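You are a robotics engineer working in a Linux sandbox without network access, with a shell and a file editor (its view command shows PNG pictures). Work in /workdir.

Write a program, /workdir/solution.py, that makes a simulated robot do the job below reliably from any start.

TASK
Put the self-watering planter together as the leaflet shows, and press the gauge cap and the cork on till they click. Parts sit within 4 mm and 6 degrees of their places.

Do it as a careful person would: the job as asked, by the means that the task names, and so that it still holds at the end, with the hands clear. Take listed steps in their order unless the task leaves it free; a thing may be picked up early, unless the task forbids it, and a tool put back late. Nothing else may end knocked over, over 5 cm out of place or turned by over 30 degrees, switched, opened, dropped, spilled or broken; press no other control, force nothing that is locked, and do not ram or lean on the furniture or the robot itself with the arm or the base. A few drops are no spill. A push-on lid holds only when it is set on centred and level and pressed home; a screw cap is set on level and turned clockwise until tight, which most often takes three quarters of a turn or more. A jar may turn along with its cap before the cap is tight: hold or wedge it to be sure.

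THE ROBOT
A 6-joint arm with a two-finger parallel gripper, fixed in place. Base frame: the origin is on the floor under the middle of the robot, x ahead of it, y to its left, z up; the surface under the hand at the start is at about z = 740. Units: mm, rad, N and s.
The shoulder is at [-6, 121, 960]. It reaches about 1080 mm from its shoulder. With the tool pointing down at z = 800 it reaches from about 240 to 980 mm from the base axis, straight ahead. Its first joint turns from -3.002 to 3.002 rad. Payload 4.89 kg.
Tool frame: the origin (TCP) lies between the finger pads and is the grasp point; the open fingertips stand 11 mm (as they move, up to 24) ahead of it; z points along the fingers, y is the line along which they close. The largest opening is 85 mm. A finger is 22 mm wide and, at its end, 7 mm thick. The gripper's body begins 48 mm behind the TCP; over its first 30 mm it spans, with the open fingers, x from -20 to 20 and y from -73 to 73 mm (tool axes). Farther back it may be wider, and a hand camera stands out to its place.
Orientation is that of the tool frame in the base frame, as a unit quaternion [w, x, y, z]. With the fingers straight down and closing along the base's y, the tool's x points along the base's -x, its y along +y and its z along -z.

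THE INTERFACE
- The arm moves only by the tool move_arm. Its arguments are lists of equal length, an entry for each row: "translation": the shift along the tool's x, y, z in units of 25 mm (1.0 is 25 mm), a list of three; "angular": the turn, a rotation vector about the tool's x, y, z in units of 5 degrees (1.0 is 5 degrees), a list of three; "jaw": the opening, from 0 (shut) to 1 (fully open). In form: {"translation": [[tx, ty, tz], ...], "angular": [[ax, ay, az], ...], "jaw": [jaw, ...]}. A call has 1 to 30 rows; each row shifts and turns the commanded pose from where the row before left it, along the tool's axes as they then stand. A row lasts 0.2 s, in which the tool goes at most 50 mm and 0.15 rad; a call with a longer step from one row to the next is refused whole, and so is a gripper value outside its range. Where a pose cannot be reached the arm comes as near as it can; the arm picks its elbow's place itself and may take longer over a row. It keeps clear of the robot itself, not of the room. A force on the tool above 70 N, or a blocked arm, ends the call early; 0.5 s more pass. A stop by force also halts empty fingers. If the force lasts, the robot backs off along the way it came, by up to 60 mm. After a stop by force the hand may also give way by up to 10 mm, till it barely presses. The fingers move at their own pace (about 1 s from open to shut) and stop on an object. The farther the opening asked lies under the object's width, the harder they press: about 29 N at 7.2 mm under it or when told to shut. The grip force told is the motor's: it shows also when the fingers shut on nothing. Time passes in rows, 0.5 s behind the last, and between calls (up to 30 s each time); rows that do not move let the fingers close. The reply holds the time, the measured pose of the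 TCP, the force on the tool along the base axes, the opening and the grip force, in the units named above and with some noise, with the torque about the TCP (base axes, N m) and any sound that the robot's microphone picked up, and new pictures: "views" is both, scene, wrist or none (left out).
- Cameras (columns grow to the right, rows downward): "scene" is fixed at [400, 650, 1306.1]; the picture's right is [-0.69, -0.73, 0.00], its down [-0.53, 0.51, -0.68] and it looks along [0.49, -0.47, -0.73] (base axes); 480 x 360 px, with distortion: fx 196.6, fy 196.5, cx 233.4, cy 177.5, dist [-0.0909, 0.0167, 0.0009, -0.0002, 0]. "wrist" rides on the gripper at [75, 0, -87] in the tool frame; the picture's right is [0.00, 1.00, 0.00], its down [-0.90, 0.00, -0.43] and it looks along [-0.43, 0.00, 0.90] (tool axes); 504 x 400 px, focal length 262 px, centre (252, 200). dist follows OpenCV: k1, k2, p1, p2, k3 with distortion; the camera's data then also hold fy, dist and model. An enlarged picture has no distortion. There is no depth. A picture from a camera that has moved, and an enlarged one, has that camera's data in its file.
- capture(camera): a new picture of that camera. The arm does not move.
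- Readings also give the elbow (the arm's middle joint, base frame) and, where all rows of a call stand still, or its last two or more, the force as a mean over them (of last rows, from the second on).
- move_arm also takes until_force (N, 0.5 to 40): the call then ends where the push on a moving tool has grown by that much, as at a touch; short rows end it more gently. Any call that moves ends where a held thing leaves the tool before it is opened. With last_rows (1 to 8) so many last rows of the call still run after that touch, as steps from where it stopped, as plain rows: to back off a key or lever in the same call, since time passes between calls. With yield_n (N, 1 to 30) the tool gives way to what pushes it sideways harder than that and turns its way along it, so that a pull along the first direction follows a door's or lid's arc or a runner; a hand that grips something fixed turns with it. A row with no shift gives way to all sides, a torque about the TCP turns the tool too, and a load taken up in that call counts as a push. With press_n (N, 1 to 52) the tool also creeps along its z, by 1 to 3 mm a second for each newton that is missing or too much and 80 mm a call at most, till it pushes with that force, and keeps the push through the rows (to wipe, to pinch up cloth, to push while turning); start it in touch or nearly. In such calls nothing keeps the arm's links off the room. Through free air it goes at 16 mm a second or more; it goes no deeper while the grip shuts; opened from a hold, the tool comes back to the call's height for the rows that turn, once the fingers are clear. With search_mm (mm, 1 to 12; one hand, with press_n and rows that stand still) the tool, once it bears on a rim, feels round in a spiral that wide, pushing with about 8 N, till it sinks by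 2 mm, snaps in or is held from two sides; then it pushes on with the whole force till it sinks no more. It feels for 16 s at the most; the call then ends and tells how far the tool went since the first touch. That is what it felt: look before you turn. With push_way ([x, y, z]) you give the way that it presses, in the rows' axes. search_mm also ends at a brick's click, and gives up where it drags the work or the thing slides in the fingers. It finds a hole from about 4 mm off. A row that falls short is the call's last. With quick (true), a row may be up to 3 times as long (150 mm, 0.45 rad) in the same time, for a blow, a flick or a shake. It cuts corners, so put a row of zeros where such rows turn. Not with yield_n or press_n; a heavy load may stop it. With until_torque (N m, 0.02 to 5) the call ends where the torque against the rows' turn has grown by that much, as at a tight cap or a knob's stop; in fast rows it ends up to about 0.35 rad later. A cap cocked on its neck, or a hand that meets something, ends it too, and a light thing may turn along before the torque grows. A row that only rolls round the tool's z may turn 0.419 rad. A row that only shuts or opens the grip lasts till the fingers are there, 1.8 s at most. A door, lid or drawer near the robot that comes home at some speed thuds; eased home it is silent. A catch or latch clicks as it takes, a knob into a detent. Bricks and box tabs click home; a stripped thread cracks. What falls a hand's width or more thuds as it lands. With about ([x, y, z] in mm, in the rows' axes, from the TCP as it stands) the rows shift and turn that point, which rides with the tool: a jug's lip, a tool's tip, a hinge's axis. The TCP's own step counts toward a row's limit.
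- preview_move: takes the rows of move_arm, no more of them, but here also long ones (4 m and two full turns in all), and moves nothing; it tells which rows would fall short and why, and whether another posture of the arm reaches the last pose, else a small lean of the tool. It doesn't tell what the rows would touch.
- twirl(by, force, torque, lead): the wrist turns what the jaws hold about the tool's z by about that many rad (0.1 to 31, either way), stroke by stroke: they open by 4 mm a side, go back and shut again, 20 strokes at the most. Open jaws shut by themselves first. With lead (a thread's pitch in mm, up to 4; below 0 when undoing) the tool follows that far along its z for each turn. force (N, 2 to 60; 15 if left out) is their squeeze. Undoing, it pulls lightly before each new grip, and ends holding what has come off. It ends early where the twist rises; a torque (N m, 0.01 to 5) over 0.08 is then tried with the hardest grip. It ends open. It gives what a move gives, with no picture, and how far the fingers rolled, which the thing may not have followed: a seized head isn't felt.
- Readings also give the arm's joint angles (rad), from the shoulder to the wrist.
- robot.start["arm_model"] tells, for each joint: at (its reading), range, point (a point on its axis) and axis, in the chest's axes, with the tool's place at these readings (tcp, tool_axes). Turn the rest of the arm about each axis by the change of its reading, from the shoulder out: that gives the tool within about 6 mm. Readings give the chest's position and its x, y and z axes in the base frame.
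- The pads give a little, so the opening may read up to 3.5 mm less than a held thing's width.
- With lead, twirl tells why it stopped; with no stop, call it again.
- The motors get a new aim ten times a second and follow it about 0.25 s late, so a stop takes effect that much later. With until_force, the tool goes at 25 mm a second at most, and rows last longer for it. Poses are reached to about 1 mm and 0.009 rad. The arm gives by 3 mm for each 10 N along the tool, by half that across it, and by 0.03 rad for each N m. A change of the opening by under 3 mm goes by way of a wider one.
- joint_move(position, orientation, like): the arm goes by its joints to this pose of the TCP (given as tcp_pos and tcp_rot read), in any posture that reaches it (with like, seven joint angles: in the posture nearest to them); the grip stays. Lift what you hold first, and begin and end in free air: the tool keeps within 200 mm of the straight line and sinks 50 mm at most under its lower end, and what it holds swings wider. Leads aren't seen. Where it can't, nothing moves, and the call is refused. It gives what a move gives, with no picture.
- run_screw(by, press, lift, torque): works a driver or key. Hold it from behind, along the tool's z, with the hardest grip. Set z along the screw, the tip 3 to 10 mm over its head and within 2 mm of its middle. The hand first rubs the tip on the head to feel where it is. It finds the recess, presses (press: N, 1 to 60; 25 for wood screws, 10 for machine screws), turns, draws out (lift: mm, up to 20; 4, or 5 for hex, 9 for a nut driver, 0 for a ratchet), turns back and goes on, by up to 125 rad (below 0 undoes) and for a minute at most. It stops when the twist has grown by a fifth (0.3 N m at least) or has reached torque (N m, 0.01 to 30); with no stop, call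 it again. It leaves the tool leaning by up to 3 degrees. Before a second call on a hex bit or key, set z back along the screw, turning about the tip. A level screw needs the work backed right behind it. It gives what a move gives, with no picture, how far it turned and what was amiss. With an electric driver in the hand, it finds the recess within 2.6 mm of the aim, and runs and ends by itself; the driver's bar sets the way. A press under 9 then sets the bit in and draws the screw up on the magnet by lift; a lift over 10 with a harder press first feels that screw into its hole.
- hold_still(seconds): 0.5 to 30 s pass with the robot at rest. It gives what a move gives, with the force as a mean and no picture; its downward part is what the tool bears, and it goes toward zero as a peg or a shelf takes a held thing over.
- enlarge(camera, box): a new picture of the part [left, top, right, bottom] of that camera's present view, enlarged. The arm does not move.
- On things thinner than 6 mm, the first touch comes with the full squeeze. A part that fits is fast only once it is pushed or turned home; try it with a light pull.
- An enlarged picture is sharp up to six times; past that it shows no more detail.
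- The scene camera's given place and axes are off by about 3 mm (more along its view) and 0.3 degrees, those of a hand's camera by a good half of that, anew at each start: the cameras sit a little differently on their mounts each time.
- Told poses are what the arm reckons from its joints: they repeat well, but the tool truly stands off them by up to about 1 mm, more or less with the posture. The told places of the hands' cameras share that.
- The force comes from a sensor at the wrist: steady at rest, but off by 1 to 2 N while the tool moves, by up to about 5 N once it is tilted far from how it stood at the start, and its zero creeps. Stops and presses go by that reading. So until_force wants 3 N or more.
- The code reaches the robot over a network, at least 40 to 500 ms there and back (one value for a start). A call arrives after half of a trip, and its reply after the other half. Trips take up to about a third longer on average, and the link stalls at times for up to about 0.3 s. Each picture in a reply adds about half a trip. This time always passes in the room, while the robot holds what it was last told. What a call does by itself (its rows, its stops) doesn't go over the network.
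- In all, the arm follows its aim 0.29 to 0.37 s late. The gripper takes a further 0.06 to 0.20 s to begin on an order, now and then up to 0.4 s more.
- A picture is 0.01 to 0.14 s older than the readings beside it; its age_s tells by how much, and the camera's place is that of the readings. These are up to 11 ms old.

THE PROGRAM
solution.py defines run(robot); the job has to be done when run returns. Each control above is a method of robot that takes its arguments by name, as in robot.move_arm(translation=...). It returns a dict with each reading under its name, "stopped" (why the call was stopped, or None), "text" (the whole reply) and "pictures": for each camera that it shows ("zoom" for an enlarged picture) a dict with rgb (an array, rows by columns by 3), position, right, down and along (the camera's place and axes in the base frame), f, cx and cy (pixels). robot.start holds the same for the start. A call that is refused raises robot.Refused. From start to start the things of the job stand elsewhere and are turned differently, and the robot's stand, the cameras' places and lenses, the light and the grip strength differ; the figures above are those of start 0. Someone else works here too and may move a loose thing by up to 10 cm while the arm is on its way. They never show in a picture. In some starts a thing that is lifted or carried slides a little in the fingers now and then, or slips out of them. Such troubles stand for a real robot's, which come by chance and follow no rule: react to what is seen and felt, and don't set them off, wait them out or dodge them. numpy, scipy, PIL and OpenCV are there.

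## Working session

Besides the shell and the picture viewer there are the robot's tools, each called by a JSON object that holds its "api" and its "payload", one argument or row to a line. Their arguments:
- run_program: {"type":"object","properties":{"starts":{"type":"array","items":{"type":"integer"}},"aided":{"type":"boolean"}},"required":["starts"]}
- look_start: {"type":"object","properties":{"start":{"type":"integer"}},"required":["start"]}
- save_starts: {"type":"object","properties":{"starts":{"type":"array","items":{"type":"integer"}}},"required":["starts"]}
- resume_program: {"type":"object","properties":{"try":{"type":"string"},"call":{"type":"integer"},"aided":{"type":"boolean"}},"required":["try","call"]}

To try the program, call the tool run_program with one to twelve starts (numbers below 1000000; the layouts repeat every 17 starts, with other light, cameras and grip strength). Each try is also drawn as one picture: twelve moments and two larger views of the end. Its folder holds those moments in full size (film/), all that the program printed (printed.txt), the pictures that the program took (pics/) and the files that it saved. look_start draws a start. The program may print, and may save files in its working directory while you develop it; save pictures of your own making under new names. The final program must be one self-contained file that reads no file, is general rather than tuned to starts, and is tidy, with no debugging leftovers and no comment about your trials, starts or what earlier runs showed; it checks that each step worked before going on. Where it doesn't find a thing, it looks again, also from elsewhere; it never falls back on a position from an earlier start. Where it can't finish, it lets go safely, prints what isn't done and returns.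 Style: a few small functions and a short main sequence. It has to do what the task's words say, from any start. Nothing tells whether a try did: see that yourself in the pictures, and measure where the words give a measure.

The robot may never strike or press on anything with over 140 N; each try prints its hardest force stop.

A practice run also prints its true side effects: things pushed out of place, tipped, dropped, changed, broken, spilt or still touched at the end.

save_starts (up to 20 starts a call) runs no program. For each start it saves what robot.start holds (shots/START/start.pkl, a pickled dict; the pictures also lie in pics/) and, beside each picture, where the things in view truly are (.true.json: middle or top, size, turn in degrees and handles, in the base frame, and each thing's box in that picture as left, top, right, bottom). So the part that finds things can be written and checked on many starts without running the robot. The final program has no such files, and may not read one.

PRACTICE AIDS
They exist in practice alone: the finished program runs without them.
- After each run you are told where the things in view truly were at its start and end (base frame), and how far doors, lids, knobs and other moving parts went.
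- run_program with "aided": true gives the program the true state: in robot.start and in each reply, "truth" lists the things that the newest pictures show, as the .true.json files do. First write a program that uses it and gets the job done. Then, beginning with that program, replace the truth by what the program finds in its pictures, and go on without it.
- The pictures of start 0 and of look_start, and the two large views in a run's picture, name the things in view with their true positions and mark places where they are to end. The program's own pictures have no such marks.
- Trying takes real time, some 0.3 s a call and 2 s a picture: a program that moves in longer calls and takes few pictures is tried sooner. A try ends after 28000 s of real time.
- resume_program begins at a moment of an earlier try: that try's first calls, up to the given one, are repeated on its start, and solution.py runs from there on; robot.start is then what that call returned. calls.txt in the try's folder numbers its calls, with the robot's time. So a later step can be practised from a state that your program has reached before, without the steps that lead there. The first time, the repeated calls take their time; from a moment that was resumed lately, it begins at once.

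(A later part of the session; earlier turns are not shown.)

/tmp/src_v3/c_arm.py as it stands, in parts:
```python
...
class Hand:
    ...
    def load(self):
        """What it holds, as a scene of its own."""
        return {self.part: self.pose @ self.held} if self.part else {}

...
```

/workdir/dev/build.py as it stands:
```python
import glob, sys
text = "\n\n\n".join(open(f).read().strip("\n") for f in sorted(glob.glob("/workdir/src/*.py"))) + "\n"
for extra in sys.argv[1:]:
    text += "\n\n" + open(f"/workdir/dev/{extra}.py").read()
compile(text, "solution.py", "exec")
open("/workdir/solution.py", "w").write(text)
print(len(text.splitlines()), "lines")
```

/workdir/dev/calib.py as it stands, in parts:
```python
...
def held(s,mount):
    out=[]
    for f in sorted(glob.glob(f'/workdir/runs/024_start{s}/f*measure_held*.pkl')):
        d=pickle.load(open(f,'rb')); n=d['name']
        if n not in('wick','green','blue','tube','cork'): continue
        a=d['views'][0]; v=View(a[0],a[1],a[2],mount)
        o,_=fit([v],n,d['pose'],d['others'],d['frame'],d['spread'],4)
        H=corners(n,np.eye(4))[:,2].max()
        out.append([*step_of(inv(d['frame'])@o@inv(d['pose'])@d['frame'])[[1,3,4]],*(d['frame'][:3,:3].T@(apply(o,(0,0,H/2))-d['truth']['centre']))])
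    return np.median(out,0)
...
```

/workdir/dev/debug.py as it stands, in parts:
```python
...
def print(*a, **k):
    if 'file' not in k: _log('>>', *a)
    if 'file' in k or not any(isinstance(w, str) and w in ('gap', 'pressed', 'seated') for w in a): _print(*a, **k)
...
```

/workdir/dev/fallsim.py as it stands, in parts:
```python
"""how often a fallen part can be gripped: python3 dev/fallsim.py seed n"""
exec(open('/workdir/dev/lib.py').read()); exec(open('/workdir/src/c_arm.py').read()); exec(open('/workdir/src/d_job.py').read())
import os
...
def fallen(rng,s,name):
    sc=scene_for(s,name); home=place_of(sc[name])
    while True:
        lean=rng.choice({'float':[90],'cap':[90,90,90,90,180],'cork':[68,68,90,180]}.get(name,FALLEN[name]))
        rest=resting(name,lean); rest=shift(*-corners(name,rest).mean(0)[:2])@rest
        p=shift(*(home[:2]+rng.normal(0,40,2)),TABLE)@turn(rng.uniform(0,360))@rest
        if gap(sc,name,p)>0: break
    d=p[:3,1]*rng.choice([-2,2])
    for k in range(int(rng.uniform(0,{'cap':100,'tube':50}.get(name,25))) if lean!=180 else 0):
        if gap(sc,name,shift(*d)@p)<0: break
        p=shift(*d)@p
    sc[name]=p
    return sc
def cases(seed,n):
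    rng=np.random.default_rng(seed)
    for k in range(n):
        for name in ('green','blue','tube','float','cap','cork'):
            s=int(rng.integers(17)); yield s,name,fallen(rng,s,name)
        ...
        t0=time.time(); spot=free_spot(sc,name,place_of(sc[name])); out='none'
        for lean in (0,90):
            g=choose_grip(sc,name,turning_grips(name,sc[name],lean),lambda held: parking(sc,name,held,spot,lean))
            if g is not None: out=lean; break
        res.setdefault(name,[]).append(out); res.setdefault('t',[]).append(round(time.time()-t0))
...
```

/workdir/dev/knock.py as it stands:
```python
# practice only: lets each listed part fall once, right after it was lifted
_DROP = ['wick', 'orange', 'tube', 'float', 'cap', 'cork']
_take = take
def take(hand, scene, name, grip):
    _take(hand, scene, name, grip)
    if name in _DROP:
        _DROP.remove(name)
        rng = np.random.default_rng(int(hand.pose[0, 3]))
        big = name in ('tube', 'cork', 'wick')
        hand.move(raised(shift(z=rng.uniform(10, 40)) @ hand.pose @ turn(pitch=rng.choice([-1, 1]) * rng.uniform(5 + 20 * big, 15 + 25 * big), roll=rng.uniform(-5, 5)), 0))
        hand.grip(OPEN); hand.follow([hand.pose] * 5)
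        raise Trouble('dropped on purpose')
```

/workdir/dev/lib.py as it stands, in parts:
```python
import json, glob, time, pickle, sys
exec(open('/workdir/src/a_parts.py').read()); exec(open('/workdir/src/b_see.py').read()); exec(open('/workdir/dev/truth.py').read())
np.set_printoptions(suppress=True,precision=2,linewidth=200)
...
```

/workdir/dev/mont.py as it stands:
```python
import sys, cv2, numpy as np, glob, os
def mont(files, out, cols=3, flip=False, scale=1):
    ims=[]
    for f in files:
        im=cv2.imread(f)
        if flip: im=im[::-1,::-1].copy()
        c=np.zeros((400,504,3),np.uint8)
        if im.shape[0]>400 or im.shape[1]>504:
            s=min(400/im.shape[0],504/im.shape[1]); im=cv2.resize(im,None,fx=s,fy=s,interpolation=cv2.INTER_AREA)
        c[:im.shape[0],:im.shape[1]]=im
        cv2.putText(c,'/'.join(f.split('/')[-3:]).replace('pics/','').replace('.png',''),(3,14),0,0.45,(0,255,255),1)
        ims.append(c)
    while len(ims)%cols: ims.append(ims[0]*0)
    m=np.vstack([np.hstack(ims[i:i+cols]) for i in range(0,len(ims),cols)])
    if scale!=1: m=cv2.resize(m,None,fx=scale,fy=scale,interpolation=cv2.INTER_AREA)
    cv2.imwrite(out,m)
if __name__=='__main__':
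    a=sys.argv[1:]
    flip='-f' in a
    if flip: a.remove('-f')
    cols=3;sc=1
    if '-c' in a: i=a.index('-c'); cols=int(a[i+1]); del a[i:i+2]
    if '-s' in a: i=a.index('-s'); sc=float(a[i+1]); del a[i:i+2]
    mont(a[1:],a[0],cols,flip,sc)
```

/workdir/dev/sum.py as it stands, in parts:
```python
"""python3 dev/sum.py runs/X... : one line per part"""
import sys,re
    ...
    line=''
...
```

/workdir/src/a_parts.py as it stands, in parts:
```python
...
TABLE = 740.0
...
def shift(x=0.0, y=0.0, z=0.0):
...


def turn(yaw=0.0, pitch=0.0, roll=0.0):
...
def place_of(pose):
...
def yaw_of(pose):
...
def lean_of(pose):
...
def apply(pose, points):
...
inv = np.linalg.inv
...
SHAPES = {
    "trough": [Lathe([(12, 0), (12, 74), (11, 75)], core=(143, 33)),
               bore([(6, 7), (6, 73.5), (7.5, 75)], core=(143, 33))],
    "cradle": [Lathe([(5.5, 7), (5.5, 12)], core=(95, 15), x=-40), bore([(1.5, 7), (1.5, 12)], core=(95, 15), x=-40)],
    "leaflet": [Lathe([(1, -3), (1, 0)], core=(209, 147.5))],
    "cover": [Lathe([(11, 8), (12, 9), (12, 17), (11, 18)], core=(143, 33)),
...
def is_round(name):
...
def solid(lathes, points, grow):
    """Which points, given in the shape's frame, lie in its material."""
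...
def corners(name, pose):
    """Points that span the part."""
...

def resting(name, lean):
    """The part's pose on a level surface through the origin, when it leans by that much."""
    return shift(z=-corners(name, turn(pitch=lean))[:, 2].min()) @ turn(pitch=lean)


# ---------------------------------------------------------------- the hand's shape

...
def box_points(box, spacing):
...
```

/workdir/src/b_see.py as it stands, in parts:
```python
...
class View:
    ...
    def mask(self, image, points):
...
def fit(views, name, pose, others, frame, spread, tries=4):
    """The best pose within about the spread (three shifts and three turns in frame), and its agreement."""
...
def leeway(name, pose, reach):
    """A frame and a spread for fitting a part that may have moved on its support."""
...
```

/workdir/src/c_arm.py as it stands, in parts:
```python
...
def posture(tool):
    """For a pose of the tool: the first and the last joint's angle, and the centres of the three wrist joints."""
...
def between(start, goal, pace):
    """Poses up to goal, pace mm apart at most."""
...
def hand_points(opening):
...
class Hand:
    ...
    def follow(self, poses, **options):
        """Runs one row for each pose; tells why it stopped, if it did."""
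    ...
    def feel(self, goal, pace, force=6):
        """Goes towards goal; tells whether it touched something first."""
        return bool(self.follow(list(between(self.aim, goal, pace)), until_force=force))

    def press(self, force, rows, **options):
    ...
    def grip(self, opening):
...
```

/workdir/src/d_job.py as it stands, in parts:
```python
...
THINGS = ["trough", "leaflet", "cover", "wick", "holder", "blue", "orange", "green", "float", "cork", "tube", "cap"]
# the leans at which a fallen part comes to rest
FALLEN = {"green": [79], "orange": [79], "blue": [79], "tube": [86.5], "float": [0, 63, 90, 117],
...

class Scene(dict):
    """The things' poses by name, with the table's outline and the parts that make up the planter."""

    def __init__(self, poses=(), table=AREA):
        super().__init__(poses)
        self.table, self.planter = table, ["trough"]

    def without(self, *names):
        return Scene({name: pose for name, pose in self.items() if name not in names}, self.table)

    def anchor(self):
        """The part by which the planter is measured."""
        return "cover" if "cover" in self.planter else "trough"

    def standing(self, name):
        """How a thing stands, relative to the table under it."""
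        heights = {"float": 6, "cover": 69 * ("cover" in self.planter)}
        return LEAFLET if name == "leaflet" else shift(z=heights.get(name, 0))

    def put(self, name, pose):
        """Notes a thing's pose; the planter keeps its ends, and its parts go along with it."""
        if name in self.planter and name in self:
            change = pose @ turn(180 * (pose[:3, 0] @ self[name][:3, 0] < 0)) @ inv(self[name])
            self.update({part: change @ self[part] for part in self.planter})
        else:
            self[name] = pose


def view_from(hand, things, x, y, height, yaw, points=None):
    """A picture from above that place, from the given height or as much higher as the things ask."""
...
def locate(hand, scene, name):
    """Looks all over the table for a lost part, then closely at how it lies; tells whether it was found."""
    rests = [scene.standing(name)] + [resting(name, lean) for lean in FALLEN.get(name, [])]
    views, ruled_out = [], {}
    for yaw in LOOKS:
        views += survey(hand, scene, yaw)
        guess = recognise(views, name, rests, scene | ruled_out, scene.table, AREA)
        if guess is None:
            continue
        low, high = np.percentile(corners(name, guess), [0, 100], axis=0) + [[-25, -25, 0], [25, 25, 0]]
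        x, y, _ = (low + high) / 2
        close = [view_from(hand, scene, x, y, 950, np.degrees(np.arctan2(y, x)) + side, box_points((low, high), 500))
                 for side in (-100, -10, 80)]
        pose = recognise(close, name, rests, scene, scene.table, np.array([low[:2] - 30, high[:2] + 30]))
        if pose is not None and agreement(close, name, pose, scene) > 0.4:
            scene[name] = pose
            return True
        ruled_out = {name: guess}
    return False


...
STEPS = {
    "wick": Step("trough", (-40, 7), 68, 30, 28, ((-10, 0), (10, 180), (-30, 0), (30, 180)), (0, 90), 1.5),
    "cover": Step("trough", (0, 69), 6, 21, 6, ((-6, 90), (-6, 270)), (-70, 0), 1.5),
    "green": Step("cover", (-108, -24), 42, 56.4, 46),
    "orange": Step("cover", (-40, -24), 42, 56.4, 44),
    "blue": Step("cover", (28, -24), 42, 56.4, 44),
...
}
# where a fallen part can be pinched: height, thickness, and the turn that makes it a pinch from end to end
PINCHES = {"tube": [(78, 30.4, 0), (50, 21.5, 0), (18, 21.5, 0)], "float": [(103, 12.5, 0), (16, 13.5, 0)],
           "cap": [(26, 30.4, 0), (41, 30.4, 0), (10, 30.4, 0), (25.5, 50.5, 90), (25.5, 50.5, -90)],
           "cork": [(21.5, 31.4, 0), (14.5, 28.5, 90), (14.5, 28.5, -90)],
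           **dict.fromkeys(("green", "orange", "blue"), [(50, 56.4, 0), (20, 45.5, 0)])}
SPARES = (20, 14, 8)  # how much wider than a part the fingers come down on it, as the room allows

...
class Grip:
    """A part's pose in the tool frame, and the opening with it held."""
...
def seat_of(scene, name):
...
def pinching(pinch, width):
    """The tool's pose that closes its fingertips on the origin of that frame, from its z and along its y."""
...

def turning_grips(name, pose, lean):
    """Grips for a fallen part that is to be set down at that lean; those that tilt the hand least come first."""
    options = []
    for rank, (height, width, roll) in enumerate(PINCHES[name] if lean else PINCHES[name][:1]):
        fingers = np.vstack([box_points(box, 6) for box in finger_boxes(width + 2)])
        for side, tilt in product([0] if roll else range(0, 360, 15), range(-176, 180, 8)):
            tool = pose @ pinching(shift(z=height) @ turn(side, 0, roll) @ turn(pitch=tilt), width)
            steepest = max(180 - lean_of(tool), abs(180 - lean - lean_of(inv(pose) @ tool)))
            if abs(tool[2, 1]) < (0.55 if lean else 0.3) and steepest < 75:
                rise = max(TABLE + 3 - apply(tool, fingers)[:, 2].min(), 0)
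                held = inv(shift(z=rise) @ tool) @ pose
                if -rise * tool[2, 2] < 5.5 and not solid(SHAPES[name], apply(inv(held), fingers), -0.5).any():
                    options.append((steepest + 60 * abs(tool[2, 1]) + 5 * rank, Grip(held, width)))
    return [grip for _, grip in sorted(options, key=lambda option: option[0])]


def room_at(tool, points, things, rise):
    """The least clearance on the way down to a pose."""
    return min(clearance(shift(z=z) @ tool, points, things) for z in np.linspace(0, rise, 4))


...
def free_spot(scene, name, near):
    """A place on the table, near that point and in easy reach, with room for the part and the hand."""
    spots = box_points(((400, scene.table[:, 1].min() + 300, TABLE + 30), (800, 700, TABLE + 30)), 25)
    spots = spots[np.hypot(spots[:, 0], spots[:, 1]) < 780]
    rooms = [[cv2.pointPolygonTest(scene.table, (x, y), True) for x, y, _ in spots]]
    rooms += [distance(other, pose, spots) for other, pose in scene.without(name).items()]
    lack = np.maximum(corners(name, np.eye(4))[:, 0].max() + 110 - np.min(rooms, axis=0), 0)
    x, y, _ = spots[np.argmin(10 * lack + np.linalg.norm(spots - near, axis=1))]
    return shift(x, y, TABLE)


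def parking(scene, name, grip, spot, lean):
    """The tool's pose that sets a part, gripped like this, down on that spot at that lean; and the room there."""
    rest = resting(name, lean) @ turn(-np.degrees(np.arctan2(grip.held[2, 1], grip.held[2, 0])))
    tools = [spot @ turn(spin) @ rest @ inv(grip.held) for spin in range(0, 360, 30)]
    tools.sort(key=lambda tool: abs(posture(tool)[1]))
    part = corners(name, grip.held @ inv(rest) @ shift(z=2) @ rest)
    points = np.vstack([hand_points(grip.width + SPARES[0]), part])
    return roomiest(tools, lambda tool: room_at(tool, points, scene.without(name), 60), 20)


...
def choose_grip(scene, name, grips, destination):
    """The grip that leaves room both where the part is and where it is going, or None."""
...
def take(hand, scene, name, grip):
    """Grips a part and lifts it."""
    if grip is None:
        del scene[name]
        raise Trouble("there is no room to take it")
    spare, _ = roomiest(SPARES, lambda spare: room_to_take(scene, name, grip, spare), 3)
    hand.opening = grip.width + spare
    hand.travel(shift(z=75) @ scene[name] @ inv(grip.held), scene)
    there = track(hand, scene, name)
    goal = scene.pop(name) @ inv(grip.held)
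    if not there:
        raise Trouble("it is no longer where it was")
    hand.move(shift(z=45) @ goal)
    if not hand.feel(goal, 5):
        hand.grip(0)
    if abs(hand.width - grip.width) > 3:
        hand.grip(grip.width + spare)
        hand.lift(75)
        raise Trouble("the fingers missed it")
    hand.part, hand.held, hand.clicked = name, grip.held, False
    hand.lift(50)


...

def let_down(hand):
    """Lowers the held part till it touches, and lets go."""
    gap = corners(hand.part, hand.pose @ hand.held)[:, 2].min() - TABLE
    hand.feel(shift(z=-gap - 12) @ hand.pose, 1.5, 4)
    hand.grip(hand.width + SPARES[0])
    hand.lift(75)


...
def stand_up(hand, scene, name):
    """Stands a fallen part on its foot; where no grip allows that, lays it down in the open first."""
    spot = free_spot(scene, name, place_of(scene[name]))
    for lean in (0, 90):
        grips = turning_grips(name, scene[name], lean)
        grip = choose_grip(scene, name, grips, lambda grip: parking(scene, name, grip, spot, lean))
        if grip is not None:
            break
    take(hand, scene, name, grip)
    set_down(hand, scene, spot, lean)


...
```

```bash
cd /workdir; sed -n '/\[290 /,/\[295 .*missed/p' runs/029_start35/log.txt | cut -c1-170; sed -n '/\[299 /,/\[304 .*slipped/p' runs/029_start37/log.txt | cut -c1-200; r=runs/029_start40; python3 dev/mont.py -c 2 -s 1 /tmp/m.png $(ls $r/r*wick.jpg | sed -n 2p) $(ls $r/f*track_wick.jpg | sed -n 1,2p) $(ls runs/029_start35/f*track_float.jpg | sed -n 2p)
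```

```text
[290 764s]       mv 5  [757.2, -14.2, 845.0] F [-1.0, 0.1, -0.1] w 32.6   
[291 764s] fit049 track float a=0.68 at [697.9 -85.4 797. ] yaw 53.1 d [-1.   0.3 -1.9] [0.  2.7 0.5] err [-0.51  0.  ] dz -0.8
[292 765s]       mv 2  [756.6, -15.1, 811.1] F [-0.7, 0.2, -0.3] w 32.6   
[293 768s]       mv 9 {'until_force': 6} [757.0, -15.3, 768.5] F [-1.1, 0.7, 0.4] w 32.6  stopped in row 9: the force on the tool changed by as much as was asked; the com
[294 769s]       mv 2  [757.1, -15.3, 768.5] F [-0.7, 0.7, 0.4] w 32.6   
[295 771s]       mv 7  [756.5, -14.6, 842.9] F [-0.5, 0.8, -0.5] w 32.6   
[295 771s] >> float: the fingers missed it
[299 749s] fit050 track float a=0.74 at [ 897.6 -158.6  748.8] yaw 58.5 d [0.4 0.1 0.6] [0.  1.  0.1] err [0.32 0.95] dz -0.6
[300 750s]       mv 2  [952.9, -70.2, 812.4] F [-0.4, 0.7, 1.1] w 32.4   
[301 753s]       mv 10 {'until_force': 6} [952.3, -70.0, 766.9] F [0.4, 0.1, 1.5] w 32.0   
[302 754s]       mv 2  [952.3, -69.8, 766.9] F [0.5, 0.7, 2.1] w 12.7   
[303 756s]    truth float [928.0, -111.0, 747.0] -> [928.0, -111.0, 797.0] 149.0 90 [788.0, 806.0]
[303 756s]       mv 5  [952.5, -69.8, 817.2] F [0.2, 0.1, 1.6] w 12.7   
[304 758s]    truth float [928.0, -111.0, 797.0] -> [921.0, -102.0, 747.0] -34.0 90 [738.0, 755.0]
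[304 758s]       mv 23  [900.1, -86.0, 900.5] F [-0.9, -1.0, 3.1] w 0.0 thud stopped in row 8: the held thing left the tool; the commanded pose is now the measured one 
[304 758s] >> float: it slipped out of the fingersls: cannot access 'runs/029_start40/r*wick.jpg': No such file or directory
```

View /tmp/m.png

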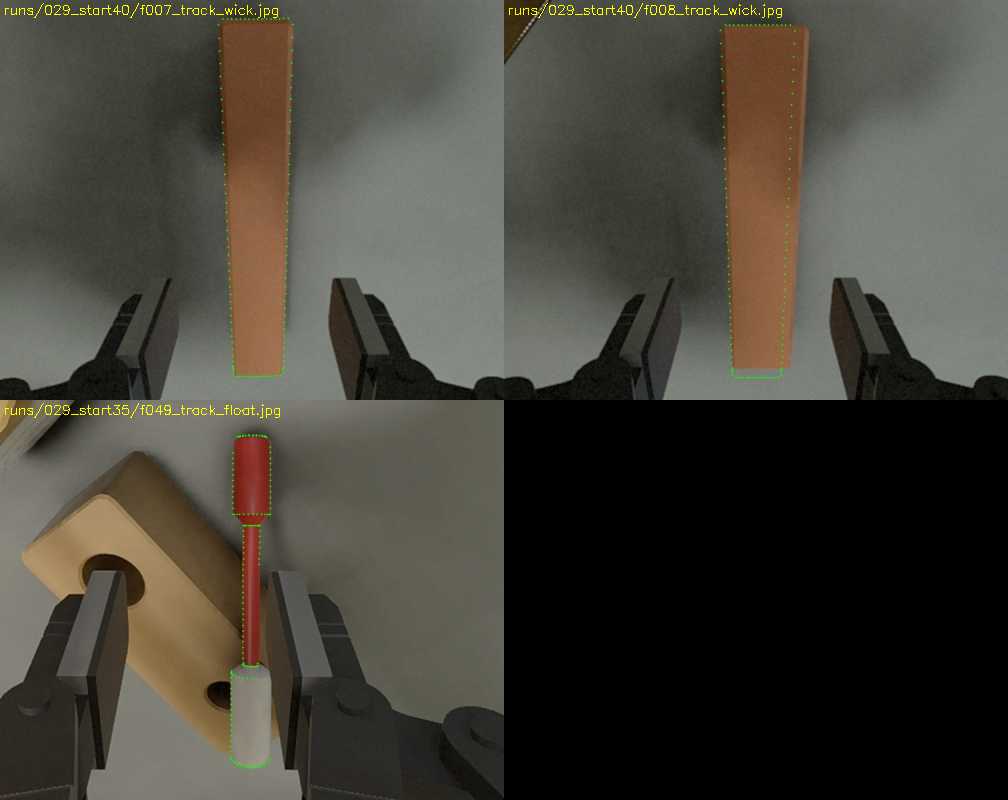

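```bash
cd /workdir && python3 - <<'EOF'
p='src/a_parts.py'; s=open(p).read()
old=s[s.index('def resting('):s.index('# ---------------------------------------------------------------- the hand')]
s=s.replace(old,'''def resting(name, attitude):
    """The pose of the part, turned like that, on a level surface through the origin."""
    return shift(z=-corners(name, attitude)[:, 2].min()) @ attitude


''')
open(p,'w').write(s)
p='src/d_job.py'; s=open(p).read()
old=s[s.index('# the leans at which'):s.index('class Scene')]
s=s.replace(old,'''# the leans at which a fallen part comes to rest; at the first it can be laid down
FALLEN = {"wick": [90], "green": [79], "orange": [79], "blue": [79], "tube": [86.5], "float": [90, 0, 63, 117],
          "cap": [90, 180], "cork": [90, 68, 180]}


''')
s=s.replace('''    rests = [scene.standing(name)] + [resting(name, lean) for lean in FALLEN.get(name, [])]
''','''    rests = [scene.standing(name)] + [resting(name, turn(pitch=lean)) for lean in FALLEN.get(name, [])]
    if name == "wick":
        rests.append(resting(name, turn(roll=90)))
''')
s=s.replace('''        close = [view_from(hand, scene, x, y, 950, np.degrees(np.arctan2(y, x)) + side, box_points((low, high), 500))
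                 for side in (-100, -10, 80)]
''','''        things, bearing = Scene(scene | {name: guess}, scene.table), np.degrees(np.arctan2(y, x))
        close = [view_from(hand, things, x, y, 950, bearing + side, box_points((low, high), 500))
                 for side in (-100, -10, 80)]
''')
s=s.replace('''           "cork": [(21.5, 31.4, 0), (14.5, 28.5, 90), (14.5, 28.5, -90)],
''','''           "cork": [(21.5, 31.4, 0), (14.5, 28.5, 90), (14.5, 28.5, -90)],
           "wick": [(18.5, 30, 0), (18.5, 36, 90), (18.5, 36, -90)],
''')
s=s.replace("and the turn that makes it a pinch from end to end","and the turn that makes it a pinch from top to bottom")
old=s[s.index('def turning_grips('):s.index('def room_at(')]
s=s.replace(old,'''def leaning(name, held, lean):
    """The part at that lean, turned about its axis so that the fingers that hold it point down the most."""
    spin = np.degrees(np.arctan2(held[2, 1], held[2, 0]))
    return turn(pitch=lean) @ turn(-spin if is_round(name) else 180 * round(spin / 180))


def turning_grips(name, pose, lean):
    """Grips for a fallen part that is to be set down at that lean; those that tilt the hand least come first."""
    options = []
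    for rank, (height, width, roll) in enumerate(PINCHES[name] if lean else PINCHES[name][:1]):
        points = hand_points(width + 3)
        for side, tilt in product([0] if roll else range(0, 360, 15), range(-180, 180, 9)):
            tool = pose @ pinching(shift(z=height) @ turn(side, 0, roll) @ turn(pitch=tilt), width)
            if lean_of(tool) < 105 or (slant := abs(tool[2, 1])) > (0.55 if lean else 0.3):
                continue
            rise = max(TABLE + 3 - apply(tool, points[points[:, 2] > 0])[:, 2].min(), 0)
            held = inv(shift(z=rise) @ tool) @ pose
            steepest = 180 - min(lean_of(tool), lean_of(leaning(name, held, lean) @ inv(held)))
            if steepest < 75 and rise * slant < 2 and not solid(SHAPES[name], apply(inv(held), points), -0.5).any():
                options.append((steepest + 60 * slant + 5 * rank, Grip(held, width)))
    return [grip for _, grip in sorted(options, key=lambda option: option[0])]


''')
s=s.replace('''    rest = resting(name, lean) @ turn(-np.degrees(np.arctan2(grip.held[2, 1], grip.held[2, 0])))
''','''    rest = resting(name, leaning(name, grip.held, lean))
''')
s=s.replace('''    if not hand.feel(goal, 5):
        hand.grip(0)
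''','''    hand.feel(goal, 5)
    if hand.pose[2, 3] < goal[2, 3] + 4:
        hand.grip(0)
''')
s=s.replace('''    let_down(hand)
    if lean == 0:
        scene[name] = spot @ turn(yaw_of(goal @ hand.held))
''','''    let_down(hand)
    scene[name] = goal @ hand.held
''')
s=s.replace("    for lean in (0, 90):\n","    for lean in (0, FALLEN[name][0]):\n")
s=s.replace("where no grip allows that, lays it down in the open first","where no grip allows that, moves it into the open, half turned")
open(p,'w').write(s)
p='src/c_arm.py'; s=open(p).read()
s=s.replace('''        """Goes towards goal; tells whether it touched something first."""
        return bool(self.follow(list(between(self.aim, goal, pace)), until_force=force))
''','''        """Goes towards goal till it touches something."""
        self.follow(list(between(self.aim, goal, pace)), until_force=force)
''')
open(p,'w').write(s)
p='dev/fallsim.py'; s=open(p).read()
s=s.replace("rest=resting(name,lean);","rest=resting(name,turn(roll=90) if name=='wick' else turn(pitch=lean));").replace("('green','blue',","('wick','green',").replace("for lean in (0,90):","for lean in (0,FALLEN[name][0]):")
s=s.replace("    sc[name]=p\n","    sc[name]=shift(z=rng.uniform(-2,1))@p@turn(pitch=rng.uniform(-2,2)*is_round(name))\n").replace("if lean!=180 else 0","if lean!=180 and name!='wick' else 0")
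s=s.replace("if g is not None: out=lean; break","""if g is not None: out=90*bool(lean); break
        for k in range(3):
            if out=='none' or not lean: break
            sc[name]=parking(sc,name,g,spot,lean)[0]@g.held; spot=free_spot(sc,name,place_of(sc[name]))
            for lean in (0,FALLEN[name][0]):
                g=choose_grip(sc,name,turning_grips(name,sc[name],lean),lambda held: parking(sc,name,held,spot,lean))
                if g is not None: break
            if lean: print('   again',s,name,k,place_of(spot),'yaw %.0f'%yaw_of(sc[name]),g is None)
            if g is None: break""")
open(p,'w').write(s)
EOF
export OMP_NUM_THREADS=1; time (python3 dev/fallsim.py 1 20 > /tmp/f1.txt & python3 dev/fallsim.py 2 20 > /tmp/f2.txt; wait); cat /tmp/f1.txt /tmp/f2.txt
```

```text
12 cap [911. 537. 756.] lean 90 yaw 109 gap 0
   again 3 wick 0 [525.   576.13 740.  ] yaw -120 False
0 float [1048.   35.  746.] lean 91 yaw 75 gap 74
   again 9 cap 0 [600.   456.88 740.  ] yaw 30 False
   again 9 cap 1 [600.   456.88 740.  ] yaw 30 False
   again 9 cap 2 [600.   456.88 740.  ] yaw 30 False
   again 8 wick 0 [450.   625.52 740.  ] yaw -120 False
   again 8 wick 1 [450.   625.52 740.  ] yaw -120 False
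   again 8 wick 2 [450.   625.52 740.  ] yaw -120 False
   again 9 tube 0 [600.   165.12 740.  ] yaw 0 False
   again 11 cap 0 [575.   526.21 740.  ] yaw 30 False
   again 11 cap 1 [575.   526.21 740.  ] yaw 30 False
   again 11 cap 2 [575.   526.21 740.  ] yaw 30 False
   again 10 cork 0 [625.   432.76 740.  ] yaw 30 False
   again 10 cork 1 [625.   432.76 740.  ] yaw 30 False
   again 10 cork 2 [625.   432.76 740.  ] yaw 30 False
max t 3
wick {0: 0, 90: 20, 'none': 0}
green {0: 18, 90: 2, 'none': 0}
tube {0: 17, 90: 3, 'none': 0}
float {0: 11, 90: 8, 'none': 1}
cap {0: 11, 90: 8, 'none': 1}
cork {0: 13, 90: 7, 'none': 0}
   again 8 cap 0 [525.   575.86 740.  ] yaw 30 False
   again 8 cap 1 [525.   575.86 740.  ] yaw 30 False
   again 8 cap 2 [525.   575.86 740.  ] yaw 30 False
   again 10 cork 0 [625.   432.76 740.  ] yaw 30 False
   again 10 cork 1 [625.   432.76 740.  ] yaw 30 False
   again 10 cork 2 [625.   432.76 740.  ] yaw 30 False
   again 3 wick 0 [525.   576.13 740.  ] yaw -120 False
   again 16 wick 0 [500.   575.45 740.  ] yaw -120 False
12 cap [837. 448. 755.] lean 92 yaw 156 gap 0
13 float [828.  -9. 743.] lean 92 yaw 87 gap 1
   again 3 cap 0 [575.   526.58 740.  ] yaw 30 False
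   again 3 cap 1 [575.   526.58 740.  ] yaw 30 False
   again 3 cap 2 [575.   526.58 740.  ] yaw 30 False
   again 8 wick 0 [450.   625.52 740.  ] yaw -90 False
   again 0 cap 0 [600.   451.03 740.  ] yaw 30 False
   again 0 cap 1 [600.   451.03 740.  ] yaw 30 False
   again 0 cap 2 [600.   451.03 740.  ] yaw 30 False
   again 0 cork 0 [600.   475.93 740.  ] yaw 30 False
   again 0 cork 1 [600.   475.93 740.  ] yaw 30 False
   again 0 cork 2 [600.   475.93 740.  ] yaw 30 False
max t 3
wick {0: 0, 90: 20, 'none': 0}
green {0: 16, 90: 4, 'none': 0}
tube {0: 18, 90: 2, 'none': 0}
float {0: 12, 90: 7, 'none': 1}
cap {0: 10, 90: 9, 'none': 1}
cork {0: 12, 90: 8, 'none': 0}
real	0m46.691s
user	1m29.658s
sys	0m0.172s
```

```bash
cd /workdir && python3 - <<'EOF'
p='src/d_job.py'; s=open(p).read()
s=s.replace('''    tools.sort(key=lambda tool: abs(posture(tool)[1]))
''','''    # a part that lies with its top towards the robot is the easiest to stand up
    tools.sort(key=lambda tool: abs(posture(tool)[1]) + (tool @ grip.held)[:2, 2] @ spot[:2, 3])
''')
s=s.replace("spots = spots[np.hypot(spots[:, 0], spots[:, 1]) < 780]","spots = spots[np.abs(np.hypot(spots[:, 0], spots[:, 1]) - 660) < 120]")
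open(p,'w').write(s)
EOF
export OMP_NUM_THREADS=1; time (python3 dev/fallsim.py 1 60 > /tmp/f1.txt & python3 dev/fallsim.py 2 60 > /tmp/f2.txt; wait); cat /tmp/f1.txt /tmp/f2.txt
```

```text
12 cap [911. 537. 756.] lean 90 yaw 109 gap 0
0 float [1048.   35.  746.] lean 91 yaw 75 gap 74
0 cap [832. 400. 754.] lean 89 yaw 97 gap 0
13 tube [793. 306. 755.] lean 86 yaw -101 gap 8
12 cap [895. 598. 755.] lean 92 yaw -30 gap 13
14 float [1094.  -19.  747.] lean 88 yaw 86 gap 60
14 float [1039.   51.  747.] lean 88 yaw -74 gap 1
2 wick [845. 675. 756.] lean 90 yaw -26 gap 206
8 tube [731. 338. 755.] lean 86 yaw 91 gap 0
15 tube [658.  56. 753.] lean 87 yaw -70 gap 0
14 tube [874.  51. 754.] lean 86 yaw 26 gap 2
5 cork [895. 436. 755.] lean 68 yaw 19 gap 21
max t 6
wick {0: 0, 90: 59, 'none': 1}
green {0: 56, 90: 4, 'none': 0}
tube {0: 49, 90: 7, 'none': 4}
float {0: 34, 90: 23, 'none': 3}
cap {0: 27, 90: 30, 'none': 3}
cork {0: 38, 90: 21, 'none': 1}
12 cap [837. 448. 755.] lean 92 yaw 156 gap 0
13 float [828.  -9. 743.] lean 92 yaw 87 gap 1
0 wick [660. 484. 753.] lean 90 yaw 179 gap 3
9 wick [723. 681. 756.] lean 90 yaw -50 gap 63
9 cork [849. 344. 754.] lean 88 yaw 20 gap -1
12 cap [913. 589. 755.] lean 91 yaw -95 gap 1
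0 cork [829. 486. 755.] lean 69 yaw 164 gap 20
6 float [806. -75. 745.] lean 91 yaw -89 gap 2
13 tube [789. 299. 753.] lean 87 yaw -109 gap 0
2 green [592.  35. 770.] lean 78 yaw -95 gap 4
15 cap [661. 854. 754.] lean 91 yaw -171 gap 270
12 cap [918. 568. 754.] lean 90 yaw 94 gap -0
16 tube [746. 229. 755.] lean 85 yaw -84 gap 14
3 cap [855. 834. 757.] lean 89 yaw 172 gap 250
max t 5
wick {0: 0, 90: 58, 'none': 2}
green {0: 52, 90: 7, 'none': 1}
tube {0: 52, 90: 6, 'none': 2}
float {0: 39, 90: 19, 'none': 2}
cap {0: 30, 90: 25, 'none': 5}
cork {0: 32, 90: 26, 'none': 2}
real	2m37.045s
user	5m7.293s
sys	0m0.139s
```

```bash
cd /workdir && sed -i "s/^_DROP = .*/_DROP = ['wick', 'float', 'cap', 'cork']/" dev/knock.py && python3 dev/build.py debug knock
```

```text
1297 lines
```

{"api": "run_program", "payload": {
  "starts": [40,35,37],
  "aided": true
}}

```text
start 40: the program ran to its end; ended at 1032 s after 398 calls; force stops 0; side effects: none; picture: runs/030_start40/film.png
truly, at the start (base frame, mm): clay wick middle [390.0, 564.0, 758.0], turned 138.0 degrees; bamboo cover middle [461.0, 214.0, 758.0], turned -79.0 degrees; green potted succulent middle [876.0, -92.0, 795.0], turned 141.0 degrees; orange potted succulent middle [683.0, -127.0, 782.0], turned 93.0 degrees; blue potted succulent middle [508.0, -60.0, 789.0], turned -99.0 degrees; gauge tube middle [714.0, -261.0, 788.0], turned -126.0 degrees; red float middle [773.0, -101.0, 803.0], turned -85.0 degrees; gauge cap middle [679.0, 463.0, 765.0], turned -53.0 degrees; filler cork middle [642.0, 399.0, 755.0], turned 4.0 degrees; ceramic trough middle [670.0, 150.0, 777.0], turned -90.0 degrees; gauge holder middle [770.0, -69.0, 758.0], turned -85.0 degrees
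truly, at the end (base frame, mm): bamboo cover middle [670.0, 150.0, 827.0], turned -90.0 degrees; green potted succulent middle [671.0, 259.0, 840.0], turned -173.0 degrees; orange potted succulent middle [671.0, 190.0, 827.0], turned 138.0 degrees; blue potted succulent middle [670.0, 122.0, 834.0], turned -55.0 degrees; gauge tube middle [669.0, 22.0, 805.0], turned -90.0 degrees; red float middle [669.0, 22.0, 818.0], turned 48.0 degrees; gauge cap middle [669.0, 22.0, 871.0], turned -28.0 degrees; filler cork middle [670.0, 67.0, 846.0], turned -25.0 degrees; ceramic trough middle [670.0, 150.0, 777.0], turned -90.0 degrees; gauge holder middle [770.0, -69.0, 758.0], turned -85.0 degrees; planter leaflet middle [878.0, 318.0, 873.0], turned -80.0 degrees
wick: dropped on purpose
float: dropped on purpose
cap: dropped on purpose
cork: dropped on purpose

start 35: the program ran to its end; ended at 604 s after 173 calls; force stops 0; side effects: none; picture: runs/030_start35/film.png
truly, at the start (base frame, mm): clay wick middle [752.0, 491.0, 758.0], turned -1.0 degrees; bamboo cover middle [455.0, 297.0, 758.0], turned -108.0 degrees; green potted succulent middle [546.0, -103.0, 795.0], turned -87.0 degrees; orange potted succulent middle [779.0, -172.0, 782.0], turned -114.0 degrees; blue potted succulent middle [610.0, 207.0, 789.0], turned 42.0 degrees; gauge tube middle [764.0, -9.0, 788.0], turned -166.0 degrees; red float middle [691.0, -73.0, 803.0], turned -93.0 degrees; gauge cap middle [616.0, 371.0, 765.0], turned 123.0 degrees; filler cork middle [710.0, 606.0, 755.0], turned -68.0 degrees; gauge holder middle [694.0, -41.0, 758.0], turned -93.0 degrees; ceramic trough middle [720.0, 200.0, 777.0], turned -90.0 degrees
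truly, at the end (base frame, mm): clay wick middle [642.0, 226.0, 755.0], turned -93.0 degrees; bamboo cover middle [455.0, 297.0, 758.0], turned -108.0 degrees; green potted succulent middle [546.0, -103.0, 795.0], turned -87.0 degrees; orange potted succulent middle [779.0, -172.0, 782.0], turned -114.0 degrees; blue potted succulent middle [559.0, 200.0, 769.0], turned 76.0 degrees; red float middle [691.0, -73.0, 803.0], turned -93.0 degrees; gauge cap middle [616.0, 371.0, 765.0], turned 123.0 degrees; filler cork middle [710.0, 606.0, 755.0], turned -68.0 degrees; ceramic trough middle [720.0, 200.0, 777.0], turned -90.0 degrees; gauge holder middle [694.0, -41.0, 758.0], turned -93.0 degrees; planter leaflet middle [984.0, 378.0, 873.0], turned -92.0 degrees
wick: dropped on purpose
wick: it slipped out of the fingers
wick: there is no room to take it
wick: there is no room to take it
wick: there is no room to take it
wick: there is no room to take it
wick: there is no room to take it
wick: there is no room to take it
Stopped: the wick could not be put in. Not done: wick, cover, green, orange, blue, tube, float, cap, cork.

start 37: the program ran to its end; ended at 1193 s after 463 calls; force stops 0; side effects: none; picture: runs/030_start37/film.png
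truly, at the start (base frame, mm): clay wick middle [579.0, 605.0, 758.0], turned -129.0 degrees; bamboo cover middle [443.0, 367.0, 758.0], turned -26.0 degrees; green potted succulent middle [715.0, -51.0, 795.0], turned -95.0 degrees; orange potted succulent middle [526.0, 105.0, 782.0], turned 76.0 degrees; blue potted succulent middle [623.0, 8.0, 789.0], turned 66.0 degrees; gauge tube middle [581.0, -73.0, 788.0], turned -161.0 degrees; red float middle [792.0, -63.0, 803.0], turned -104.0 degrees; gauge cap middle [792.0, 679.0, 765.0], turned 44.0 degrees; filler cork middle [732.0, 564.0, 755.0], turned 141.0 degrees; ceramic trough middle [720.0, 250.0, 777.0], turned -90.0 degrees; gauge holder middle [800.0, -32.0, 758.0], turned -104.0 degrees
truly, at the end (base frame, mm): bamboo cover middle [720.0, 250.0, 827.0], turned -90.0 degrees; green potted succulent middle [720.0, 358.0, 840.0], turned -50.0 degrees; orange potted succulent middle [721.0, 289.0, 827.0], turned 121.0 degrees; blue potted succulent middle [720.0, 221.0, 834.0], turned 110.0 degrees; gauge tube middle [720.0, 122.0, 805.0], turned -124.0 degrees; red float middle [720.0, 122.0, 818.0], turned 23.0 degrees; gauge cap middle [720.0, 122.0, 871.0], turned -105.0 degrees; filler cork middle [720.0, 167.0, 846.0], turned -28.0 degrees; ceramic trough middle [720.0, 250.0, 777.0], turned -90.0 degrees; gauge holder middle [800.0, -32.0, 758.0], turned -104.0 degrees; planter leaflet middle [951.0, 339.0, 873.0], turned -104.0 degrees
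wick: dropped on purpose
float: dropped on purpose
cap: dropped on purpose
cap: it slipped out of the fingers
cork: dropped on purpose
cork: it slipped out of the fingers
```

```bash
cd /workdir && python3 dev/sum.py runs/030_start40 runs/030_start37 | grep -E "!!|==" -A1 | grep -v "^--" | cut -c1-200;  python3 dev/sum.py runs/030_start35 | head -7 | cut -c1-200; grep -B16 "slipped" runs/030_start35/log.txt | cut -c1-190
```

```text
== runs/030_start40
33  tr:wic .94 !! wick: dropped on purpose
48  !! located wick [330. 574. 755.] lean 90 truth [335.0, 576.0, 755.0] 90
93  tr:wic .69 he:wic .85 <x-2.8 z2.9> tr:wic .64 he:wic .95 tr:wic .80 tr:tro .88 he:wic .91 <z-1.7> g=0.3 se:wic .66
198  tr:flo .81 !! float: dropped on purpose
217  !! located float [866. -94. 746.] lean 92 truth [862.0, -100.0, 747.0] 90
250  tr:flo .78 he:flo .78 <z-3.1> tr:flo .80 tr:cov .73 he:flo .72 g=-0.7 se:flo .74
259  tr:cap .60 !! cap: dropped on purpose
274  !! located cap [714. 492. 754.] lean 90 truth [709.0, 487.0, 756.0] 90
324  tr:cap .66 he:cap .62 tr:cap .68 he:cap .69 <x1.6> tr:cap .60 tr:cov .73 he:cap .69 g=2.1 se:cap .74 snap
333  tr:cor .78 !! cork: dropped on purpose
349  !! located cork [630. 360. 755.] lean 93 truth [630.0, 361.0, 756.0] 93
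397  tr:cor .76 he:cor .75 <P-1.6> tr:cor .83 he:cor .98 <x-1.9 P1.6> tr:cor .76 tr:cov .65 he:cor .76 g=5.7 se:cor .85 snap
== runs/030_start37
31  tr:wic .92 !! wick: dropped on purpose
46  !! located wick [599. 635. 764.] lean 0 truth [601.0, 637.0, 758.0] 0
65  tr:wic .90 tr:tro .86 he:wic .89 g=-0.1 se:wic .67
167  tr:flo .76 !! float: dropped on purpose
182  !! located float [ 775. -137.  764.] lean 115 truth [778.0, -129.0, 767.0] 112
228  tr:flo .76 he:flo .83 <z2.7 R-2.1> tr:flo .78 he:flo .81 <x2.5 P-6.2> tr:flo .83 tr:cov .73 he:flo .76 <z1.6> g=-1. se:flo .73
237  tr:cap .55 !! cap: dropped on purpose
254  !! located cap [735. 623. 754.] lean 90 truth [740.0, 628.0, 756.0] 90
276  tr:cap .52 he:cap .65 <y-1.7 z1.6> tr:cap .71 !! cap: it slipped out of the fingers
326  !! located cap [552. 526. 754.] lean 90 truth [557.0, 521.0, 756.0] 90
364  tr:cap .63 he:cap .63 <x-1.7> tr:cap .70 tr:cov .78 he:cap .72 g=1.9 se:cap .75 snap
373  tr:cor .80 !! cork: dropped on purpose
391  !! located cork [744. 574. 756.] lean 0 truth [744.0, 575.0, 755.0] 0
398  tr:cor .82 !! cork: it slipped out of the fingers
414  !! located cork [703. 621. 753.] lean 180 truth [704.0, 621.0, 754.0] 180
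462  tr:cor .69 he:cor .84 <z4.1> tr:cor .84 he:cor .99 <x-1.8 z-1.5> tr:cor .85 tr:cov .74 he:cor .79 g=5.2 se:cor .91 snap
== runs/030_start35
31  tr:wic .89 !! wick: dropped on purpose
46  !! located wick [788. 514. 755.] lean 90 truth [785.0, 508.0, 755.0] 90
80  tr:wic .72 he:wic .85 <x-2.8 z3.1> tr:wic .76 he:wic .95 tr:wic .78 !! wick: it slipped out of the fingers
95  !! located wick [636. 228. 755.] lean 90 truth [642.0, 226.0, 755.0] 90
95  !! wick: there is no room to take it
110  !! located wick [636. 228. 755.] lean 90 truth [642.0, 226.0, 755.0] 90
[70 204s]    truth wick [449.0, 626.0, 787.0] -> [449.0, 626.0, 769.0] 180.0 1 [750.0, 788.0]
[70 204s]       mv 3  [461.7, 625.8, 780.9] F [-1.0, 0.1, -3.0] w 29.9   
[71 206s]    truth wick [449.0, 626.0, 769.0] -> [450.0, 626.0, 759.0] 180.0 0 [740.0, 778.0]
[71 206s]       mv 16 {'until_force': 4} [463.0, 625.9, 771.1] F [-1.0, -0.2, -3.0] w 29.9  stopped in row 9: the force on the tool changed by as much as was asked; the commanded pos 
[72 208s]       mv 2  [462.7, 625.9, 771.2] F [-0.8, 0.0, 0.3] w 50.3   
[73 210s]       mv 7  [463.0, 626.2, 846.6] F [-0.9, -0.2, -0.3] w 50.3   
[74 213s]       mv 11  [440.0, 625.3, 865.1] F [-0.3, 0.0, -0.1] w 50.3   
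[75 213s] fit014 track wick a=0.78 at [452. 626. 739.] yaw -0.1 d [2.  0.6 0. ] [ 0.  -0.  -0.1] err [2.01 0.  ] dz 0.0
[76 214s]       mv 2  [441.9, 625.6, 834.7] F [-0.1, 0.5, -0.4] w 50.3   
[77 217s]       mv 9 {'until_force': 6} [441.9, 625.9, 789.8] F [-0.3, 0.2, -0.3] w 50.3   
[78 219s]       mv 2  [441.9, 625.7, 790.0] F [0.8, -0.2, 0.0] w 29.9   
[79 220s]    truth wick [450.0, 626.0, 759.0] -> [450.0, 626.0, 806.0] 180.0 1 [787.0, 826.0]
[79 220s]       mv 5  [441.7, 625.9, 839.7] F [-0.1, 0.4, -3.6] w 29.9   
[80 225s]    truth wick [450.0, 626.0, 806.0] -> [642.0, 226.0, 755.0] -93.0 90 [740.0, 770.0]
[80 225s]    truth blue [610.0, 207.0, 789.0] -> [559.0, 200.0, 769.0] 76.0 79 [721.0, 817.0]
[80 225s]       mv 17  [628.2, 228.8, 987.6] F [-0.4, 0.4, -0.5] w 0.0  stopped in row 17: the held thing left the tool; the commanded pose is now the measured on 
[80 225s] >> wick: it slipped out of the fingers
```

```bash
cd /workdir; cat > dev/absent.py <<'EOF'
exec(open('/workdir/dev/refit.py').read().split("if __name__")[0]); exec(open('/workdir/src/c_arm.py').read()); exec(open('/workdir/src/d_job.py').read())
import re
R={}; P={}
for f in sorted(glob.glob('/workdir/runs/02[789]_*/log.txt')+glob.glob('/workdir/runs/030_*/log.txt')):
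    for m in re.finditer(r'fit\d+ (track|is_seated|measure_held) (\w+) a=([\d.]+)',open(f).read()):
        if '029_start40' not in f: P.setdefault((m[1],m[2]),[]).append(float(m[3]))
for k in sorted(P): print(k,len(P[k]),np.sort(P[k])[:3],end='; ' if k[0]!='x' else '\n')
print()
for f in sorted(glob.glob('/workdir/runs/02[78]_*/f*track_*.pkl')):
    d=load(f); n=d['name']; v=d['V'][0]; cam=place_of(v.camera)
    held=[k for k,p in d['others'].items() if k in SHAPES and k!='leaflet' and p[2,3]>880 and np.linalg.norm(place_of(p)-cam)<260]
    if held:
        h=held[0]; v.mask(v.free,corners(h,d['others'][h])); sc=Scene({k:p for k,p in d['others'].items() if k!=h}); sc[n]=d['out']
        seat=seat_of(sc,h); mid=shift(*apply(seat,(0,0,STEPS[h].height)))
        R.setdefault('seat '+h,[]).append(fit([v],h,seat,sc,mid,np.array((5,5,6,4,4,0 if is_round(h) else 2)),8)[1])
    elif n=='wick':
        for h in ('cap','cork','tube','float','blue'):
            p=d['out']@shift(30,60,0); R.setdefault('bare '+h,[]).append(fit([v],h,p,{},*leeway(h,p,8))[1])
for k,r in R.items(): print(k,len(r),np.sort(r)[-4:])
EOF
OMP_NUM_THREADS=1 python3 dev/absent.py
```

```text
('is_seated', 'blue') 11 [0.72 0.74 0.75]; ('is_seated', 'cap') 9 [0.64 0.72 0.73]; ('is_seated', 'cork') 9 [0.82 0.82 0.85]; ('is_seated', 'cover') 11 [0.71 0.72 0.72]; ('is_seated', 'float') 9 [0.73 0.73 0.74]; ('is_seated', 'green') 11 [0.73 0.75 0.77]; ('is_seated', 'orange') 11 [0.72 0.73 0.74]; ('is_seated', 'tube') 11 [0.69 0.71 0.71]; ('is_seated', 'wick') 11 [0.63 0.64 0.65]; ('measure_held', 'blue') 11 [0.74 0.75 0.75]; ('measure_held', 'cap') 14 [0.53 0.62 0.63]; ('measure_held', 'cork') 13 [0.67 0.75 0.75]; ('measure_held', 'cover') 12 [0.7  0.71 0.72]; ('measure_held', 'float') 28 [0.68 0.68 0.68]; ('measure_held',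 'green') 12 [0.72 0.73 0.74]; ('measure_held', 'orange') 13 [0.7  0.71 0.73]; ('measure_held', 'tube') 14 [0.48 0.7  0.73]; ('measure_held', 'wick') 15 [0.78 0.85 0.85]; ('track', 'blue') 11 [0.71 0.73 0.74]; ('track', 'cap') 17 [0.52 0.55 0.59]; ('track', 'cork') 16 [0.69 0.7  0.72]; ('track', 'cover') 87 [0.39 0.44 0.45]; ('track', 'float') 34 [0.64 0.68 0.72]; ('track', 'green') 13 [0.66 0.7  0.7 ]; ('track', 'orange') 16 [0.76 0.77 0.77]; ('track', 'trough') 23 [0.74 0.74 0.75]; ('track', 'tube') 17 [0.69 0.71 0.71]; ('track', 'wick') 22 [0.64 0.69 0.72]; 
bare cap 8 [0.14 0.18 0.18 0.22]
bare cork 8 [0.17 0.23 0.24 0.3 ]
bare tube 8 [0.14 0.19 0.19 0.27]
bare float 8 [0.14 0.21 0.21 0.22]
bare blue 8 [0.16 0.16 0.21 0.22]
seat wick 7 [0.33 0.39 0.47 0.5 ]
seat cover 8 [0.28 0.32 0.32 0.34]
seat green 7 [0.42 0.44 0.44 0.45]
seat orange 7 [0.43 0.43 0.46 0.47]
seat blue 7 [0.44 0.45 0.49 0.49]
seat tube 7 [0.47 0.47 0.48 0.5 ]
seat float 7 [0.51 0.51 0.54 0.56]
seat cap 10 [0.41 0.58 0.59 0.65]
seat cork 7 [0.79 0.8  0.81 0.82]
```

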